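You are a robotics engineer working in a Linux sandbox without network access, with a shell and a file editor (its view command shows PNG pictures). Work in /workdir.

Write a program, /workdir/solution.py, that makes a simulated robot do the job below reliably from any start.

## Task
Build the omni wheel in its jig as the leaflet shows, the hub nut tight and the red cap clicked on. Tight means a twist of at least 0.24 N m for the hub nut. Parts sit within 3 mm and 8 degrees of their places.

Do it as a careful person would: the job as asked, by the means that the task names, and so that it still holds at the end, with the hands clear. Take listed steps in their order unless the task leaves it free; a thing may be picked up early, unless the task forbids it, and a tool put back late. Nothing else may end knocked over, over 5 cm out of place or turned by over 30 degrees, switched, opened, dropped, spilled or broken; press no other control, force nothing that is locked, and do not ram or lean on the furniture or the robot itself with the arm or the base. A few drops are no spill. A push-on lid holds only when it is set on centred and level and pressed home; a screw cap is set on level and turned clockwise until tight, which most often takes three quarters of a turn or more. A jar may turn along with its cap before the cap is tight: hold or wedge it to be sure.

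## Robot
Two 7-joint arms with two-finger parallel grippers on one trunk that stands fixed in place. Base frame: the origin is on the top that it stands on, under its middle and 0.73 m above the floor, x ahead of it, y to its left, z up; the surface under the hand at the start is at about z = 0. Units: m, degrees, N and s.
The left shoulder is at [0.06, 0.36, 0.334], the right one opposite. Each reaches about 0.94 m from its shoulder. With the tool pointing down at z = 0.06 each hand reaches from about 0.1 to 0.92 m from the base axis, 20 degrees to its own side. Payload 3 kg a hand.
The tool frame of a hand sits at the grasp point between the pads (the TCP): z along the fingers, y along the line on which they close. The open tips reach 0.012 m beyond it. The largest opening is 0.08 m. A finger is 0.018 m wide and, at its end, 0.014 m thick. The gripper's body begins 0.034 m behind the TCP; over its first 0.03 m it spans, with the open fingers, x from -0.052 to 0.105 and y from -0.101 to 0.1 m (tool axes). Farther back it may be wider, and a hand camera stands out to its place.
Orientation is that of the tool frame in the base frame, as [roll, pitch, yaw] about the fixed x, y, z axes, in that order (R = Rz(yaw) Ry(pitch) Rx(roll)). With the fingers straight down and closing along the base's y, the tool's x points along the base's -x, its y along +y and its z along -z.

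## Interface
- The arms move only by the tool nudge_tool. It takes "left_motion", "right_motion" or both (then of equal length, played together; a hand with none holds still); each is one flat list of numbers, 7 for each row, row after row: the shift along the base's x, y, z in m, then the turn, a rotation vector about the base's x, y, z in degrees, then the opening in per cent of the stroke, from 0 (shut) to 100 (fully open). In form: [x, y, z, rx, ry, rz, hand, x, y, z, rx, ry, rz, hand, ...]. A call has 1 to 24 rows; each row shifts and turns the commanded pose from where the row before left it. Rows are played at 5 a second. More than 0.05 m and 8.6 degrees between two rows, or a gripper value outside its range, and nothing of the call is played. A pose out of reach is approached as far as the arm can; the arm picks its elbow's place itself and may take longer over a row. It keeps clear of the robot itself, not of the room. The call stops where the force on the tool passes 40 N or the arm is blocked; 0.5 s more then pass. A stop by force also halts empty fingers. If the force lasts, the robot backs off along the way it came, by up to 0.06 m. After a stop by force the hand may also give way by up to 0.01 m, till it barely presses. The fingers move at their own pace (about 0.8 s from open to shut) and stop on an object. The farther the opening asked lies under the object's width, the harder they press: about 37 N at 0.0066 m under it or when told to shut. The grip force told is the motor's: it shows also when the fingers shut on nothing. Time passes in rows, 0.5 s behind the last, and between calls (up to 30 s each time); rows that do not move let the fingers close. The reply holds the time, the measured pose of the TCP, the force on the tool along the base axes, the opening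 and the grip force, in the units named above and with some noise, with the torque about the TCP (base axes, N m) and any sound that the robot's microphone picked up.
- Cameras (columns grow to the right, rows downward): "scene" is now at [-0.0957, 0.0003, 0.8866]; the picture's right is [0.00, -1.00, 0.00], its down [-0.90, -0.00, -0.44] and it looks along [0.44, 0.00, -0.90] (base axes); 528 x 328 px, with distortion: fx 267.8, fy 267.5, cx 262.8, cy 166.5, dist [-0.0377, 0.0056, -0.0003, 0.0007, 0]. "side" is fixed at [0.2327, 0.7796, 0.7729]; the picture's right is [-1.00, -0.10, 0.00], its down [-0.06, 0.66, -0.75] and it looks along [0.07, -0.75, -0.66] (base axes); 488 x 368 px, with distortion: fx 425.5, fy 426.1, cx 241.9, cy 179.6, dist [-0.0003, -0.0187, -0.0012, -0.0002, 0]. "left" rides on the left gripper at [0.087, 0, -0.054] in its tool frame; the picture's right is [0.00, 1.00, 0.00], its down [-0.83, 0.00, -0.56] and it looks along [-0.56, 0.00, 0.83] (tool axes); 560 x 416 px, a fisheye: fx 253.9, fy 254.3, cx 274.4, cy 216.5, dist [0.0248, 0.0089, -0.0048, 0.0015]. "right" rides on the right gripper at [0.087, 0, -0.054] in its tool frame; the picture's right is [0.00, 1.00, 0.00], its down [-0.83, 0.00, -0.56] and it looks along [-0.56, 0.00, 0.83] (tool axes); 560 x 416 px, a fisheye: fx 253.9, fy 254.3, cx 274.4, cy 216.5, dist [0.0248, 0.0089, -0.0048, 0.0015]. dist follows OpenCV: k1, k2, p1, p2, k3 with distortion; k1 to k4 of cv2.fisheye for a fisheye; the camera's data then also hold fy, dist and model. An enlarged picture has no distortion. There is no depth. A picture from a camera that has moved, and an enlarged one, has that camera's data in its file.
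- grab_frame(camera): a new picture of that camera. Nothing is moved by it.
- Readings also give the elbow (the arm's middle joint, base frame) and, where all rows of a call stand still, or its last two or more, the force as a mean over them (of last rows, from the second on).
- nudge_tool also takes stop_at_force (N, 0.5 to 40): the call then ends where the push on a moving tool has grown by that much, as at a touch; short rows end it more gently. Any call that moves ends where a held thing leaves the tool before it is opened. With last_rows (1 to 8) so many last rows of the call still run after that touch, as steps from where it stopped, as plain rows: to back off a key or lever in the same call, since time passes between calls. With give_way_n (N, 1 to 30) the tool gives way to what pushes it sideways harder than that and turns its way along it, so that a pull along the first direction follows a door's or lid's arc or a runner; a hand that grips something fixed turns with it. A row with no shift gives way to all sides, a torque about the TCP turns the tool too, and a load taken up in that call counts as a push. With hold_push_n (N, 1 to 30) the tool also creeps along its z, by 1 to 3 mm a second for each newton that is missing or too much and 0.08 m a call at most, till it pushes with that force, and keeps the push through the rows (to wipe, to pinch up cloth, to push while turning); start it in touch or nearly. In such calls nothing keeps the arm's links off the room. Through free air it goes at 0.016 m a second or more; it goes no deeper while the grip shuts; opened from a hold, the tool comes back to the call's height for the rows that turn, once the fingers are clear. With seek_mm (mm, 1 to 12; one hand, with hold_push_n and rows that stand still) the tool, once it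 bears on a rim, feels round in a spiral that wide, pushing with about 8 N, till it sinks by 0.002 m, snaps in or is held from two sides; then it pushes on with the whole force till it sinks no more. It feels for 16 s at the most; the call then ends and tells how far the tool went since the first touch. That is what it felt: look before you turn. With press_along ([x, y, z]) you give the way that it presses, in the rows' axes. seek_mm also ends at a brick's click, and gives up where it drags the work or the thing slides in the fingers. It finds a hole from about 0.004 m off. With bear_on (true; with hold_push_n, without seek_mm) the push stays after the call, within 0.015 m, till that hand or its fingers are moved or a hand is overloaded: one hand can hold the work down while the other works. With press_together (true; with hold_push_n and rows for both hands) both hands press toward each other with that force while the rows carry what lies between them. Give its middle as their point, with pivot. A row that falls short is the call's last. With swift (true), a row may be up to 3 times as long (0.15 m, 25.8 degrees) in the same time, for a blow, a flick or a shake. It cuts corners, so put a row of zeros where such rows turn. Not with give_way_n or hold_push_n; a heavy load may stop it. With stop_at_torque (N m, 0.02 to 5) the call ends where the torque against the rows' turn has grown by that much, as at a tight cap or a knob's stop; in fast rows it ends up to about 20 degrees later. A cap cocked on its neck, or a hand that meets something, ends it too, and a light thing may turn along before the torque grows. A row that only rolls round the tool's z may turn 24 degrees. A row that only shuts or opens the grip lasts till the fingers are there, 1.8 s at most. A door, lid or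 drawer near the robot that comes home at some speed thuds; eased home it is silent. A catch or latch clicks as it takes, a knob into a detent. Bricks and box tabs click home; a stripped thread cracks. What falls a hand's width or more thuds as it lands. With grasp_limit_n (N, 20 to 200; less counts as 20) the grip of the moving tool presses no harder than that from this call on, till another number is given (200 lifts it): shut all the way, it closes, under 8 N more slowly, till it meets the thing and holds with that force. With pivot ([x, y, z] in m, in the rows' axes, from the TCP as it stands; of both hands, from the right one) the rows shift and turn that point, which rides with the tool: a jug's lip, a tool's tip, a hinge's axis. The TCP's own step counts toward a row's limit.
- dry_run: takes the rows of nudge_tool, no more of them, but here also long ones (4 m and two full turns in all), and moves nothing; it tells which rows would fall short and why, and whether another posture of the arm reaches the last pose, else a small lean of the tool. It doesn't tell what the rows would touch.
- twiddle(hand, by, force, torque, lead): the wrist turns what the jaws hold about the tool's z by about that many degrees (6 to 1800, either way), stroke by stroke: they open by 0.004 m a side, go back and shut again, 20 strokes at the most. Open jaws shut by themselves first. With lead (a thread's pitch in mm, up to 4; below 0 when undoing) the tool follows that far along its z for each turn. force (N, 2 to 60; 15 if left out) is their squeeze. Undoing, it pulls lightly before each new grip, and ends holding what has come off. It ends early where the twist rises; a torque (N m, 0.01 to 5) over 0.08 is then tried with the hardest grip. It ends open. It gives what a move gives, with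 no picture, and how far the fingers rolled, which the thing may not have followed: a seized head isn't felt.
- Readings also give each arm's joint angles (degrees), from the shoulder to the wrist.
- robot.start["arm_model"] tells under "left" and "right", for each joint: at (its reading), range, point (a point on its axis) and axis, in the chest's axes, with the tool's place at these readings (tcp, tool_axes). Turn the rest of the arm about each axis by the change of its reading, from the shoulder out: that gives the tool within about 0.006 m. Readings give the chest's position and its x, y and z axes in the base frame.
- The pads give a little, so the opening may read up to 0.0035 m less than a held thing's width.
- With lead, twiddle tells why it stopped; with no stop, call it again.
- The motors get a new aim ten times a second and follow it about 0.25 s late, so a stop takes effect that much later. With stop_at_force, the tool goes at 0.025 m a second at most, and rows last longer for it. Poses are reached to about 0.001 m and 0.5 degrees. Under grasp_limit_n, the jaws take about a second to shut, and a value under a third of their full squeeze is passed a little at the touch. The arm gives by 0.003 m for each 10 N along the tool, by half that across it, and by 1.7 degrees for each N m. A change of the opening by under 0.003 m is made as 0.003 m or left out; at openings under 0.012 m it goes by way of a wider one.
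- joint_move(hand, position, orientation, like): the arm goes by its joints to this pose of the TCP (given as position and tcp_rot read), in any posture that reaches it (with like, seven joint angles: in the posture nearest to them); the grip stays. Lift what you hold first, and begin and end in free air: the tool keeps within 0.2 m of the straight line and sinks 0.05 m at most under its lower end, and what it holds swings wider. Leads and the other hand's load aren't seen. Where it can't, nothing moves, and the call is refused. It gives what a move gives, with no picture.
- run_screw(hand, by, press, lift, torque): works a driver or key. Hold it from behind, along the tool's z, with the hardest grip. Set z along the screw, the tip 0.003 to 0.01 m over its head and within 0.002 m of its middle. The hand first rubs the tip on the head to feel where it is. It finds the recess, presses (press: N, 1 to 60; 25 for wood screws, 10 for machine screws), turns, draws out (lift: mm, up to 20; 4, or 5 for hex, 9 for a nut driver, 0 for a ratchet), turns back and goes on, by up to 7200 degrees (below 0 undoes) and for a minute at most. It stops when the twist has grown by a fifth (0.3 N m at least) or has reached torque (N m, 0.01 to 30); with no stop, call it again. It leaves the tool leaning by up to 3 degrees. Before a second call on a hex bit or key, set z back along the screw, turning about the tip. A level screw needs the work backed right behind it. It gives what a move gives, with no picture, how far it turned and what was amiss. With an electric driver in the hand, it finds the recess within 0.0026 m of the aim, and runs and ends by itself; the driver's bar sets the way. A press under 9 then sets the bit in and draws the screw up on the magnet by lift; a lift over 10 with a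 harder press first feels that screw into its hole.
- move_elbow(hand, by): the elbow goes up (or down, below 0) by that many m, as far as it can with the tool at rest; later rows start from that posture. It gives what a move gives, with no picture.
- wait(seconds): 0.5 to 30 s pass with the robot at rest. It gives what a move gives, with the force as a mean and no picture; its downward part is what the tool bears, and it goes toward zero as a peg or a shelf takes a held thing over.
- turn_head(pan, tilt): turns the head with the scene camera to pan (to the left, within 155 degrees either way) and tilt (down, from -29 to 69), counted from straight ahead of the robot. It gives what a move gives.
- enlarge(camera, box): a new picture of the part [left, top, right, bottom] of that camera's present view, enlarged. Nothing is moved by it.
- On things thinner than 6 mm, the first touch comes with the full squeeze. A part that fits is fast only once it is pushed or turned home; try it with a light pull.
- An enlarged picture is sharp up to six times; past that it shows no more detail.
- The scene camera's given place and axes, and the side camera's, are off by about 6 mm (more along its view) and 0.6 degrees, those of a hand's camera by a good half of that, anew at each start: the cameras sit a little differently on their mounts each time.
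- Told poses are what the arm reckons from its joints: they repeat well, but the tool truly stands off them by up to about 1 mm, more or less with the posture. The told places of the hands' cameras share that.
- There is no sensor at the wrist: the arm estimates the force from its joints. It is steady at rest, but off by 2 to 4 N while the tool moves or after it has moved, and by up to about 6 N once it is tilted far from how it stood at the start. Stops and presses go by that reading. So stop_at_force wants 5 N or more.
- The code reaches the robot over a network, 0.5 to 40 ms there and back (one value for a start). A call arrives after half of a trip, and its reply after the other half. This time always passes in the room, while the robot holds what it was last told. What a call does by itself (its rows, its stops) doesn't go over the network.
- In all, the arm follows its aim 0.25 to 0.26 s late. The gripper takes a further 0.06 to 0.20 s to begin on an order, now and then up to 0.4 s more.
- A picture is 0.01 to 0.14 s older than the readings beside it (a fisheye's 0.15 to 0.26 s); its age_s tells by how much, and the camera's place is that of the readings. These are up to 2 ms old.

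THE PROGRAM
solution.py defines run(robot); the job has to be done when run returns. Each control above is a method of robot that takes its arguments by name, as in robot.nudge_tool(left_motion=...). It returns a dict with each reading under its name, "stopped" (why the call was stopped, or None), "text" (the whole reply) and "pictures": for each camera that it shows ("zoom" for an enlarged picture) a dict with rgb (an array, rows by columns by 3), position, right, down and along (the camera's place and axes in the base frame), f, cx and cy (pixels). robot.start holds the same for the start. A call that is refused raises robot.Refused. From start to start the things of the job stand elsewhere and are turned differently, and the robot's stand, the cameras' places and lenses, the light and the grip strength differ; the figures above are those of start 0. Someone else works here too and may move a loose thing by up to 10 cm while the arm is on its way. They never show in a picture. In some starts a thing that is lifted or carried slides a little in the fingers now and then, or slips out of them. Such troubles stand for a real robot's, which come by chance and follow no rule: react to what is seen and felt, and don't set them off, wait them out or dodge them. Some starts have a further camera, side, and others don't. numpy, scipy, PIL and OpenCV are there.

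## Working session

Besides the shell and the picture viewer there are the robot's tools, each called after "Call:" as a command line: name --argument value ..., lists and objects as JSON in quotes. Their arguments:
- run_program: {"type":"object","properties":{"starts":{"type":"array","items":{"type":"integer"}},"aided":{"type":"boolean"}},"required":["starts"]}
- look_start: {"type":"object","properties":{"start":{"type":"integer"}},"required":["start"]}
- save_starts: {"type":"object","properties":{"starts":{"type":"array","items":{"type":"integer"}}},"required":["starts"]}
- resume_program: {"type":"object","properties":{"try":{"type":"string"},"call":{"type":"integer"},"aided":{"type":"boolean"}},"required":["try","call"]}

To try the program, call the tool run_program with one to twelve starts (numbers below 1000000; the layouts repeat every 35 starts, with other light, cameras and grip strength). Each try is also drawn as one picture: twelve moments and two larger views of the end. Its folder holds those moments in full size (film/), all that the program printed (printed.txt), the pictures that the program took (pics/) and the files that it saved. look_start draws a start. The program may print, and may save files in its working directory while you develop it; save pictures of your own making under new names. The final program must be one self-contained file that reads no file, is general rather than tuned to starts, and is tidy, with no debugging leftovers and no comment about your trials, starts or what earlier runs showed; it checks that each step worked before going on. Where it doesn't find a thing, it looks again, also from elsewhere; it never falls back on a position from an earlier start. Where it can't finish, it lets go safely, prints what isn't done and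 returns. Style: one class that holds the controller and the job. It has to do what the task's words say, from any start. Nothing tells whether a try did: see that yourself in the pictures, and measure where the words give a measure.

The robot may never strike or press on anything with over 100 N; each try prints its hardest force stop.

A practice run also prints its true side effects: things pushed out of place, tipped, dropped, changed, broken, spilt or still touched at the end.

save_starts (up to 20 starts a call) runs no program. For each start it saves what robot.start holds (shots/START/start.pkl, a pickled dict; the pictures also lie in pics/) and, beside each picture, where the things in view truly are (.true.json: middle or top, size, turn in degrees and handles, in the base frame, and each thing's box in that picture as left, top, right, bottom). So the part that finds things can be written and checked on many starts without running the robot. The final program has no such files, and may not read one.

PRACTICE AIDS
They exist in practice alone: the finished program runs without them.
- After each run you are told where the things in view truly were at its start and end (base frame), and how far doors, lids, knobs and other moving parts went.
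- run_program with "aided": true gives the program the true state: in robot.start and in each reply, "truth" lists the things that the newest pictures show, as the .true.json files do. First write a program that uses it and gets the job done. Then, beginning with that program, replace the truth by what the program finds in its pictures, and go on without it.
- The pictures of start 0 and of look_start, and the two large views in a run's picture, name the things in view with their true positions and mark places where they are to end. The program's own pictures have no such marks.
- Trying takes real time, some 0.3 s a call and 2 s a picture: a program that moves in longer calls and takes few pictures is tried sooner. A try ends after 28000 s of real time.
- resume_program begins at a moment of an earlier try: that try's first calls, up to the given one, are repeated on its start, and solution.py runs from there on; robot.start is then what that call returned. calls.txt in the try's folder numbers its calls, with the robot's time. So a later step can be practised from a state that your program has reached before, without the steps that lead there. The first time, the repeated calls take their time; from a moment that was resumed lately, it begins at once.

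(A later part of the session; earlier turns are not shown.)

```bash
cd /workdir && ls && ls runs | tail -20 && cat runs/027_start117/log.txt | head -200
```

```text
build.py
dev
old
pics
runs
shots
solution.py
src
start0
tmp
024_start108
024_start109
024_start111
024_start117
024_start131
024_start133
024_start134
024_start136
024_start137
024_start138
025_start107
026_start107
027_start105
027_start107
027_start109
027_start117
027_start131
027_start133
027_start136
027_start137
   8.4       hits leaflet 0.68g(582 275 -94) 0.52g(576 177 -93) 0.51g(589 382 -94)
   8.4       hits jig 0.78g(301 259 0) 0.45b(198 10 11) 0.45g(191 44 11)
   8.4       hits rack 0.70b(194 45 101) 0.50g(204 -6 101) 0.48y(183 96 101)
   8.4       hits blue cover 0.80b(335 406 11) 0.34b(43 509 67)
   8.4       hits yellow cover 0.78y(467 600 76) 0.49y(303 584 -3) 0.38y(-18 -518 8)
   8.4       hits blue carrier 0.39b(42 506 67) 0.24b(8 475 20)
   8.4       hits yellow carrier 0.65y(301 580 87) 0.28y(-13 -525 0)
   8.4       hits cap 0.86r(421 -48 -0)
   8.4       hits hub 0.80g(417 254 26) 0.47g(11 51 72) 0.47g(-59 385 63)
   8.4       hits nut 0.76g(312 -132 -0) 0.69g(-15 -525 -0) 0.41g(646 70 0)
  31.1    see jig (281.9 248.2 2.4 | -0.2 0.2 0.2) off [-19.3 -10.9 2.4 -0.2 0.2 0.1] score 0.88 cover 1.00
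  34.3    see jig (282.1 250.0 2.0 | -0.1 0.3 0.4) off [0.3 1.7 2 -0.1 0.3 0.1] score 0.83 cover 1.00
  42.7    see jig (277.7 249.5 2.5 | 0.5 0.3 0.4) off [-4.4 -0.5 2.5 0.5 0.3 0] score 0.72 cover 1.00
  47.0    see jig (279.4 247.8 1.7 | 0.3 0.2 0.4) off [1.7 -1.7 1.7 0.3 0.2 -0] score 0.82 cover 1.00
   chi [0.8 1.5 1.2 2.3]
  47.0 calibrated left [0.5 1 3.1 0.1 -0.1 -0.1] (279.9 249.8 0.0 | 0.0 0.0 0.4)
  58.7    see jig (279.0 250.1 2.8 | -0.2 0.2 0.1) off [-0.9 0.4 2.8 -0.2 0.2 -0.3] score 0.74 cover 1.00
  62.7    see jig (280.5 251.2 3.1 | -0.0 0.1 0.0) off [1.5 1.1 3.1 -0 0.1 -0.1] score 0.69 cover 1.00
  68.6    see jig (280.4 248.6 3.5 | -0.3 -0.0 -0.0) off [-0.1 -2.7 3.5 -0.3 -0 -0] score 0.81 cover 1.00
  72.7    see jig (278.9 249.9 3.3 | -0.1 0.3 0.1) off [-1.5 1.4 3.3 -0.1 0.3 0.1] score 0.75 cover 1.00
   chi [1.  0.7 0.9 1.3]
  72.7 calibrated right [0.6 -1.1 2.9 0.1 0.1 0.1] (280.1 250.0 0.0 | 0.0 0.0 0.0)
  85.7       hits blue carrier 0.80b(26 494 67) 0.26b(0 465 64) 0.22b(43 452 22)
  85.7       hits yellow carrier 0.78y(281 568 87) 0.16y(405 563 32)
  89.5 dump 0
  89.5 STEP hub
  89.5 pick hub right (396.4 244.7 66.0 | -180.0 -0.0 -154.1) [60.9 39 -0 92.9 0 48.1 35] 1.60
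 105.3    see hub (395.3 244.3 -0.1 | 0.0 0.0 25.6) off [-1.1 0.1 -0.1 0 0 -0.4] score 0.56 cover 1.00
 110.3    see hub (394.9 244.5 -0.0 | 0.0 -0.0 25.5) off [-0.3 0.3 0.1 0 -0 -0] score 0.64 cover 1.00
 112.3    gap 15.80 29.30
 122.8 TEST DROP hub
 122.8 LOST hub (395.2 244.4 136.3 | -180.0 -27.0 -154.6)
 122.8 pick hub right (368.1 231.5 80.0 | -180.0 0.0 -154.6) [62.5 33.6 -0 99.9 0 46.5 37.1] 1.23
 122.8      via right (384.3 247.2 160.0 | -178.4 -13.1 -155.5)
 128.5    see hub (366.9 234.0 12.5 | 0.2 -0.5 10.8) off [-0 2.8 -1.5 0.1 -0.5 -14.6] score 0.20 cover 0.96
 139.5       hits hub 0.38b(371 231 36) 0.37g(403 248 37) 0.34g(422 281 36)
 139.5 pick hub right (412.6 255.7 18.2 | 180.0 -26.9 36.3) [78.9 44 -19.2 106.3 -2.8 8 -146] 12.71
 146.6      via right (412.6 255.7 160.0 | 180.0 -26.9 36.3)
 156.3    see hub (382.9 236.6 18.4 | 172.2 82.9 -152.3) off [0.7 2.1 0.6 0.7 -1.1 1.1] score 0.64 cover 1.00
 161.5    see hub (382.8 236.4 18.6 | -172.2 -82.9 27.8) off [0.2 0.1 -0.2 0.1 0 -0] score 0.56 cover 0.91
 162.8    gap 15.80 29.30
 165.4 set down hub (320.6 134.3 19.2 | -180.0 81.9 59.0) [62 32.4 0 110.1 1.5 64.4 2] 8.50
 165.4      via right (375.4 180.0 160.0 | -178.9 -7.7 -45.6)
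 178.4    see hub (321.0 134.5 70.0 | 179.7 -78.7 -120.5) off [-9.2 0.3 0.2 0.2 -3.3 -0.2] score 0.67 cover 0.71
 185.7 pick hub right (293.8 89.7 16.9 | 180.0 -23.1 59.0) [68 22.1 -4.6 147.7 1 -12.7 -176] 9.59
 185.7      via right (304.0 109.9 110.0 | 178.1 -0.5 -31.1)
 193.3      other posture right [68 22.1 -4.6 147.7 1 -12.7 -176] [70.7 22.4 -9.5 147.6 -9.3 -13.1 -166.8]
 195.1    see hub (318.4 130.2 18.2 | -179.4 -81.9 -121.0) off [-0.4 -0.2 4.7 0.6 -0 -0] score 0.66 cover 1.00
 200.1    see hub (317.8 130.4 18.4 | 179.2 81.9 59.0) off [-0.2 -0.6 0.1 -0.2 0 0] score 0.68 cover 1.00
 201.3    gap 15.80 29.40
 203.8 set down hub (273.7 130.1 19.2 | 180.0 81.9 131.1) [8.7 30.9 45.7 137.7 4.5 16.2 94] 8.44
 203.8      via right (296.7 73.7 110.0 | 180.0 13.4 -85.5)
 223.4    see hub (273.2 130.5 79.1 | 178.3 82.1 129.5) off [0.2 -0.3 0 0.2 -0.2 0.1] score 0.64 cover 0.91
 229.1      stopped: stopped in row 13 (right hand): touch
 231.5 pick hub left (307.9 91.0 16.9 | 180.0 -23.1 131.1) [47.5 11.8 -0 146.1 -0.8 45.2 -0.7] 9.19
 242.4    see hub (273.3 131.2 18.6 | 179.5 81.9 131.1) off [0.8 0.4 -1 -0.5 0 0] score 0.67 cover 1.00
 247.3    see hub (274.1 130.4 17.8 | 179.5 81.9 131.1) off [0.6 0 1.3 0 -0 -0] score 0.64 cover 1.00
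 248.6    gap 15.80 28.90
 251.1 set down hub (288.7 84.9 19.2 | 180.0 81.9 141.4) [41.3 16.6 6.1 138.1 2.3 48.2 7] 8.16
 262.4    see hub (290.4 83.5 76.3 | 174.9 83.2 136.4) off [2.2 -0.7 2.8 -0.3 -1.3 0.6] score 0.81 cover 0.98
 268.5      stopped: stopped in row 13 (left hand): touch
 270.9 pick hub left (329.4 52.5 16.9 | 180.0 -23.1 141.4) [41.3 16.6 6.1 138.1 2.3 48.2 7] 8.84
 274.5    see hub (287.9 87.2 18.6 | -179.4 81.8 141.4) off [0.9 1.2 -2 0.6 0.1 0] score 0.67 cover 1.00
 279.5    see hub (288.7 86.4 18.0 | -179.2 81.9 141.4) off [0.5 -0.1 1.2 0.2 -0 -0] score 0.65 cover 1.00
 281.5    gap 15.80 29.10
 284.0 set down hub (287.8 3.7 19.2 | 180.0 81.9 143.6) [38.7 24.4 14.3 125.9 0.7 52.6 16] 8.19
 297.2    see hub (287.2 3.8 76.6 | 179.5 83.3 143.4) off [2.5 0.5 -0.4 -0.3 -1.2 0.2] score 0.81 cover 0.92
 302.7      stopped: stopped in row 13 (left hand): touch
 305.0 pick hub left (329.6 -27.1 16.9 | 180.0 -23.1 143.6) [38.7 24.4 14.3 125.9 0.7 52.6 16] 8.86
 308.6    see hub (287.0 4.8 18.7 | 179.6 81.9 143.6) off [0.6 0.4 -1.1 -0.3 0 0] score 0.85 cover 1.00
 313.5    see hub (287.3 4.6 18.6 | 179.6 81.9 143.6) off [0 0 0.3 -0 -0 -0] score 0.59 cover 1.00
 314.8    gap 15.80 29.00
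 317.3 set down hub (290.3 66.8 19.2 | 180.0 81.9 137.9) [41.6 18.5 7.8 135 0.6 49.5 7] 8.14
 330.6    see hub (291.4 65.7 76.2 | 179.3 82.8 137.4) off [3.2 0.1 2.2 0.2 -1.1 0.1] score 0.77 cover 0.99
 336.2      stopped: stopped in row 13 (left hand): touch
 338.7 pick hub left (328.9 32.0 16.9 | 180.0 -23.1 137.9) [41.6 18.5 7.8 135 0.6 49.5 7] 8.82
 342.3    see hub (289.2 68.1 18.7 | 179.7 81.9 137.9) off [0.8 0.2 -1.6 -0.3 0 0] score 0.82 cover 1.00
 347.3    see hub (289.7 67.6 18.0 | 179.8 81.9 137.9) off [0.6 -0.1 0.8 0.1 0 -0] score 0.67 cover 1.00
 348.6    gap 15.80 29.00
 351.0 set down hub (317.9 53.3 19.2 | -180.0 81.9 123.6) [48 21.7 3.2 129.2 -4.1 52.2 -2] 8.19
 362.3    see hub (318.5 52.6 76.4 | 176.0 83.2 119.8) off [1.7 -0 1.4 0 -1.2 0.5] score 0.71 cover 1.00
 367.8      stopped: stopped in row 13 (left hand): touch
 370.3 pick hub left (346.6 10.0 16.9 | 180.0 -23.1 123.6) [48 21.7 3.2 129.2 -4.1 52.2 -2] 8.87
 373.9    see hub (317.6 54.4 18.7 | 179.6 81.9 123.6) off [0.7 0.4 -1 -0.3 0 0] score 0.73 cover 1.00
 378.8    see hub (318.1 53.5 18.0 | 179.7 81.9 123.7) off [0.5 -0.1 1.1 0 -0 -0] score 0.62 cover 1.00
 380.9    gap 15.80 29.30
 383.3 set down hub (283.4 136.4 19.2 | 180.0 81.9 114.5) [48.7 11.4 1 146.8 -9 44.5 -8] 8.33
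 394.9    see hub (283.3 136.1 77.0 | 174.5 82.4 109.3) off [2.2 0.1 0.7 -0.4 -0.6 0.8] score 0.69 cover 0.97
 400.5      stopped: stopped in row 13 (left hand): touch
 402.9 pick hub left (305.0 89.1 16.9 | 180.0 -23.1 114.5) [48.7 11.4 1 146.8 -9 44.5 -8] 8.98
 406.6    see hub (283.0 138.0 18.6 | 179.7 81.8 114.5) off [0.8 0.3 -1.6 -0.3 0.1 0] score 0.66 cover 1.00
 411.6    see hub (283.1 137.5 18.3 | 179.7 81.9 114.4) off [0.3 -0.1 0.6 0.1 -0 0] score 0.53 cover 1.00
 412.9    gap 15.80 29.20
 415.4 set down hub (280.2 134.8 19.2 | 180.0 81.9 119.6) [49.2 11.6 -0 146.5 -6.2 44.8 -5.9] 8.19
 427.7    see hub (280.8 133.9 77.5 | 172.4 82.4 111.9) off [1.7 0.4 1.1 -0.1 -0.4 0.9] score 0.69 cover 1.00
 433.2      stopped: stopped in row 13 (left hand): touch
 435.5 pick hub left (305.9 89.6 16.9 | 180.0 -23.1 119.6) [49.2 11.6 -0 146.5 -6.2 44.8 -5.9] 8.93
 439.1    see hub (279.5 136.5 19.1 | 179.8 81.9 119.6) off [0.3 0.2 -1.8 -0.2 0 0] score 0.55 cover 1.00
 444.1    see hub (280.2 135.6 18.6 | -179.9 81.9 119.6) off [0.4 0.2 1.1 0.3 -0 0] score 0.49 cover 1.00
 446.1    gap 15.80 28.80
 448.6 set down hub (308.1 38.2 19.2 | -180.0 81.9 107.3) [56.6 21.8 -0 129.2 -8 51.6 -10] 8.32
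 461.6    see hub (308.6 38.1 78.5 | 175.6 81.8 103.2) off [0.7 0.2 -0 -0.5 0.1 0.6] score 0.73 cover 0.92
 467.2      stopped: stopped in row 13 (left hand): touch
 469.6 pick hub left (323.6 -11.4 16.9 | 180.0 -23.1 107.3) [56.6 21.8 -0 129.2 -8 51.6 -10] 8.98
 473.2    see hub (308.2 38.8 18.5 | 179.9 81.8 107.2) off [0.8 0.2 -0.5 0 0.1 0] score 0.72 cover 1.00
 478.1    see hub (308.2 38.3 18.1 | 179.9 81.9 107.2) off [0.3 -0.1 0.5 -0 -0 0] score 0.65 cover 1.00
 479.4    gap 15.80 29.40
 481.9 set down hub (316.0 52.0 19.2 | -180.0 81.9 126.8) [52.6 21.7 -1.7 129.1 -0.3 52.2 -2] 8.12
 493.9    see hub (316.2 51.9 81.4 | -174.1 80.7 132.5) off [-1.9 0.1 -0.2 -0.1 1.1 -0.8] score 0.69 cover 1.00
 499.5      stopped: stopped in row 13 (left hand): touch
 502.0 pick hub left (347.2 10.4 16.9 | 180.0 -23.1 126.8) [50.9 21.7 -0 129.1 -1.1 52.2 -1.4] 8.83
 505.6    see hub (316.2 51.7 18.7 | 179.5 81.9 126.8) off [0.4 -0 0.5 -0.5 0 0] score 0.78 cover 1.00
 510.6    see hub (316.3 51.4 18.4 | 179.7 81.9 126.8) off [0.3 -0.1 0.3 0.2 -0 0] score 0.58 cover 1.00
 511.9    gap 15.80 28.80
 514.4 set down hub (296.3 112.2 19.2 | -180.0 81.9 126.4) [48 14.9 -0 140.8 -3 47.3 -3.1] 8.16
 526.0    see hub (296.7 112.8 81.9 | 178.7 80.4 124.9) off [-1.9 0 -0.2 0.1 1.2 0.3] score 0.71 cover 0.92
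 531.5      stopped: stopped in row 13 (left hand): touch
 534.0 pick hub left (327.1 70.3 16.9 | -180.0 -23.1 126.4) [48 14.9 -0 140.8 -3 47.3 -3.1] 8.86
 537.6    see hub (296.3 111.9 18.6 | 179.5 81.9 126.3) off [0.5 -0.2 0.3 -0.5 0 0] score 0.75 cover 1.00
 542.6    see hub (296.4 111.6 18.6 | 179.4 81.9 126.3) off [0 -0.1 0.3 -0.1 -0 -0] score 0.52 cover 1.00
 543.9    gap 15.80 29.10
 546.4 set down hub (295.1 131.3 19.2 | -180.0 81.9 128.4) [45.9 13.3 -0 143.6 -3.1 46.1 -3.1] 8.11
 558.6    see hub (295.4 132.0 81.1 | -175.8 80.6 132.4) off [-1.7 0.5 -0.7 0.2 1.3 -0.7] score 0.72 cover 0.92
 564.2      stopped: stopped in row 13 (left hand): touch
 566.7 pick hub left (327.4 90.6 16.9 | 180.0 -23.1 128.4) [45.9 13.3 -0 143.6 -3.1 46.1 -3.1] 8.86
 570.3    see hub (295.9 130.9 18.4 | 179.6 81.9 128.4) off [0.7 0.3 0.9 -0.4 0 0] score 0.75 cover 1.00
 575.2    see hub (296.6 129.7 17.8 | 179.5 81.9 128.4) off [0.4 -0.2 1.5 -0.1 -0 -0] score 0.62 cover 1.00
 577.2    gap 15.80 29.50
 579.7 set down hub (283.7 -23.2 19.2 | -180.0 81.9 155.1) [42.7 25.3 10.4 124.1 7.9 51.8 22] 8.35
 591.5    see hub (283.5 -22.2 81.2 | 177.8 80.5 152.6) off [-2.3 0.9 -1.1 0.2 1.4 0.4] score 0.82 cover 0.93
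 597.1      stopped: stopped in row 13 (left hand): touch
 599.4 pick hub left (330.9 -45.0 16.9 | 180.0 -23.1 155.1) [42.7 25.3 10.4 124.1 7.9 51.8 22] 8.94
 603.0    see hub (283.3 -23.1 18.7 | 179.3 81.9 155.1) off [0.6 -0.1 -0.3 -0.7 0 0] score 0.82 cover 1.00
 608.0    see hub (283.7 -23.4 18.4 | 179.4 81.9 155.1) off [0.2 -0.1 0.5 0.1 -0 -0] score 0.74 cover 1.00
 609.1    gap 15.80 28.80
 611.6 set down hub (289.4 45.8 19.2 | 180.0 81.9 139.8) [40.3 20.4 10.3 132.1 0.7 50.6 10] 8.15
 624.7    see hub (290.8 44.5 76.0 | 179.0 82.5 139.3) off [2.6 -0.5 2.2 -0.4 -0.6 -0] score 0.75 cover 0.96
 630.2      stopped: stopped in row 13 (left hand): touch
 632.5 pick hub left (329.2 12.3 16.9 | 180.0 -23.1 139.8) [40.3 20.4 10.3 132.1 0.7 50.6 10] 8.83
 636.1    see hub (288.6 46.6 18.7 | 179.7 81.9 139.8) off [0.7 0.1 -1.1 -0.3 0 0] score 0.82 cover 1.00
 641.1    see hub (288.7 46.2 18.3 | 179.6 81.9 139.8) off [0.4 -0.3 0.4 -0 -0 0] score 0.65 cover 1.00
 642.4    gap 15.80 28.80
 644.8 set down hub (302.4 13.6 19.2 | 180.0 81.9 160.1) [35.7 22.9 12.3 128.5 7.7 49.9 22] 8.25
 658.8    see hub (303.0 13.2 77.7 | 171.8 82.6 152.1) off [1.4 -0.1 0.5 -0.2 -0.8 0.9] score 0.80 cover 1.00
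 664.3      stopped: stopped in row 13 (left hand): touch
 666.8 pick hub left (351.3 -4.1 16.9 | 180.0 -23.1 160.1) [35.7 22.9 12.3 128.5 7.7 49.9 22] 8.95
 670.4    see hub (301.6 13.9 18.5 | 179.9 81.8 160.1) off [0.8 0.1 -0.8 -0 0.1 0] score 0.73 cover 1.00
 675.4    see hub (301.6 14.1 18.7 | -179.9 81.9 160.1) off [-0.1 0.1 -0 0.2 -0.1 0] score 0.66 cover 1.00
 676.7    gap 15.80 29.60
 679.1 set down hub (287.9 -36.2 19.2 | 180.0 81.9 143.4) [40.1 28.7 15.7 118.9 -0.2 55.3 19] 8.21
 692.7    see hub (288.8 -37.1 76.5 | 178.7 82.4 142.6) off [2.4 0.2 1.9 -0.5 -0.6 0] score 0.80 cover 1.00
 698.2      stopped: stopped in row 13 (left hand): touch
 700.5 pick hub left (329.6 -67.1 16.9 | 180.0 -23.1 143.4) [40.1 28.7 15.7 118.9 -0.2 55.3 19] 8.88
 704.1    see hub (286.7 -34.5 18.6 | -179.9 81.8 143.4) off [0.9 0.6 -1.9 0.1 0.1 0] score 0.84 cover 1.00
 709.1    see hub (287.6 -35.4 18.0 | -179.8 81.8 143.4) off [0.4 -0.1 1.4 0.1 -0 -0] score 0.75 cover 1.00
 711.1    gap 15.80 29.20
 713.6 set down hub (288.8 105.0 19.2 | 180.0 81.9 141.3) [34.7 15.2 10.7 140.9 -0.1 47.1 7] 8.20
 726.9    see hub (289.0 105.0 76.2 | 174.0 83.0 135.5) off [3.2 -0.3 0.8 -0.3 -1.1 0.8] score 0.80 cover 0.96
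 732.5      stopped: stopped in row 13 (left hand): touch
 734.8 pick hub left (329.3 72.5 16.9 | 180.0 -23.1 141.3) [34.7 15.2 10.7 140.9 -0.1 47.1 7] 8.83
 738.4    see hub (287.0 106.4 18.7 | 179.7 81.8 141.2) off [0.8 -0.1 -2.1 -0.3 0.1 0] score 0.76 cover 1.00
 743.4    see hub (286.9 106.4 18.8 | 179.6 81.9 141.2) off [-0.1 0 -0.1 -0 -0 0] score 0.63 cover 1.00
 744.7    gap 15.80 28.80
 747.2 set down hub (303.7 3.2 19.2 | -180.0 81.9 -155.2) [35.1 16.6 9.1 140.3 32.8 36.6 40] 8.55
 758.8    see hub (304.7 4.4 75.9 | 176.1 82.9 -159.2) off [3 0.8 1.9 -0.1 -1 0.3] score 0.72 cover 0.91
 764.4      stopped: stopped in row 13 (left hand): touch
 766.5 pick hub right (350.9 25.0 16.9 | -180.0 -23.1 -155.2) [34.7 25.4 15.2 124.7 3.9 51.8 22] 9.30
 779.1    see hub (301.8 2.5 19.6 | -179.5 81.9 -155.2) off [-0.1 0.2 -2.1 0.4 -0 -0] score 0.50 cover 1.00
 784.1    see hub (301.8 2.2 20.0 | -180.0 81.9 -155.2) off [-0.3 -0.3 -0.1 -0.4 -0 0] score 0.45 cover 1.00
 785.4    gap 15.80 29.20
 787.9 set down hub (303.5 23.6 19.2 | -180.0 81.9 -114.4) [53.5 28.3 5.7 117.7 -6.2 57.3 -2] 8.32
 800.6    see hub (303.4 24.3 76.5 | -174.6 82.0 -109.4) off [2.5 0.1 1.2 0.2 -0.3 -0.7] score 0.68 cover 1.00
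 806.2      stopped: stopped in row 13 (right hand): touch
 808.5 pick hub right (325.0 70.9 16.9 | 180.0 -23.1 -114.4) [53.5 28.3 5.7 117.7 -6.2 57.3 -2] 8.92
 812.1    see hub (302.8 21.6 18.6 | -180.0 81.8 -114.4) off [0.9 -0.2 -1.9 -0 0.1 -0] score 0.65 cover 1.00
 817.1    see hub (303.5 22.3 18.0 | 179.9 81.8 -114.3) off [0.5 -0.3 1 -0.2 0 -0] score 0.59 cover 1.00
 819.1    gap 15.80 29.40
 821.6 set down hub (296.7 -32.5 19.2 | -180.0 81.9 -125.6) [50.9 22.2 3.2 128.4 -1.6 52.6 1] 8.15
 834.3    see hub (296.8 -32.4 77.6 | -176.6 81.7 -122.4) off [1.8 0.2 0.8 0.1 0.1 -0.5] score 0.68 cover 1.00
 840.0      stopped: stopped in row 13 (right hand): touch
 842.4 pick hub right (327.0 9.7 16.9 | -180.0 -23.1 -125.6) [50.9 22.2 3.2 128.4 -1.6 52.6 1] 8.84
 846.0    see hub (295.4 -34.1 18.7 | -179.6 81.9 -125.5) off [0.7 0.2 -1.9 0.3 0 -0] score 0.71 cover 1.00
 851.0    see hub (295.6 -33.8 18.6 | -179.8 81.9 -125.5) off [0.1 -0 0.3 -0.2 -0 0] score 0.53 cover 1.00
 852.3    gap 15.80 28.60
 854.8 set down hub (300.7 -7.6 19.2 | 180.0 81.9 -169.0) [39.1 21.9 8.1 130 14 48.1 25] 8.39
 865.8    see hub (301.2 -8.0 80.4 | 175.2 81.2 -173.1) off [-1.3 -0.3 0.3 -0.6 0.8 0.6] score 0.70 cover 1.00
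 871.1      stopped: stopped in row 12 (right hand): touch
 873.2 pick hub right (351.8 2.3 16.9 | 180.0 -23.1 -169.0) [39.1 21.9 8.1 130 14 48.1 25] 9.03
 876.8    see hub (300.5 -6.6 19.5 | -179.5 81.9 -169.0) off [-0.2 1.1 -0.1 0.4 -0 -0] score 0.52 cover 1.00
 881.8    see hub (300.6 -7.1 19.4 | -179.1 81.9 -169.0) off [0 -0.5 0 0.5 0 0] score 0.47 cover 1.00
 883.8    gap 15.80 28.70
 886.3 set down hub (289.4 -5.8 19.2 | 180.0 81.9 -139.8) [41.6 24.3 11.9 125.6 0.4 53.1 13] 8.18
 896.7    see hub (290.8 -4.8 78.4 | 178.4 80.8 -141.3) off [0.5 -0.1 1.4 -0 1 0.3] score 0.64 cover 1.00
 902.4      stopped: stopped in row 13 (right hand): touch
 904.6 pick hub right (329.2 27.7 16.9 | 180.0 -23.1 -139.8) [41.6 24.3 11.9 125.6 0.4 53.1 13] 8.84
 908.2    see hub (289.4 -5.4 18.0 | 179.9 81.8 -139.8) off [1.1 0.3 0.4 -0.2 0.1 -0] score 0.61 cover 1.00
 913.1    see hub (290.0 -5.0 17.5 | 179.7 81.8 -139.8) off [0.4 -0.1 0.8 -0.1 0 0] score 0.56 cover 1.00
 914.4    gap 15.80 29.10
 916.9 set down hub (285.5 -20.2 19.2 | -180.0 81.9 -149.7) [41.8 21.8 9.2 129.8 5.9 50.5 16] 8.19
 928.5    see hub (288.2 -20.4 75.6 | 178.2 83.2 -151.3) off [3.9 -0.5 2.4 -0 -1.3 -0.2] score 0.65 cover 0.89
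```

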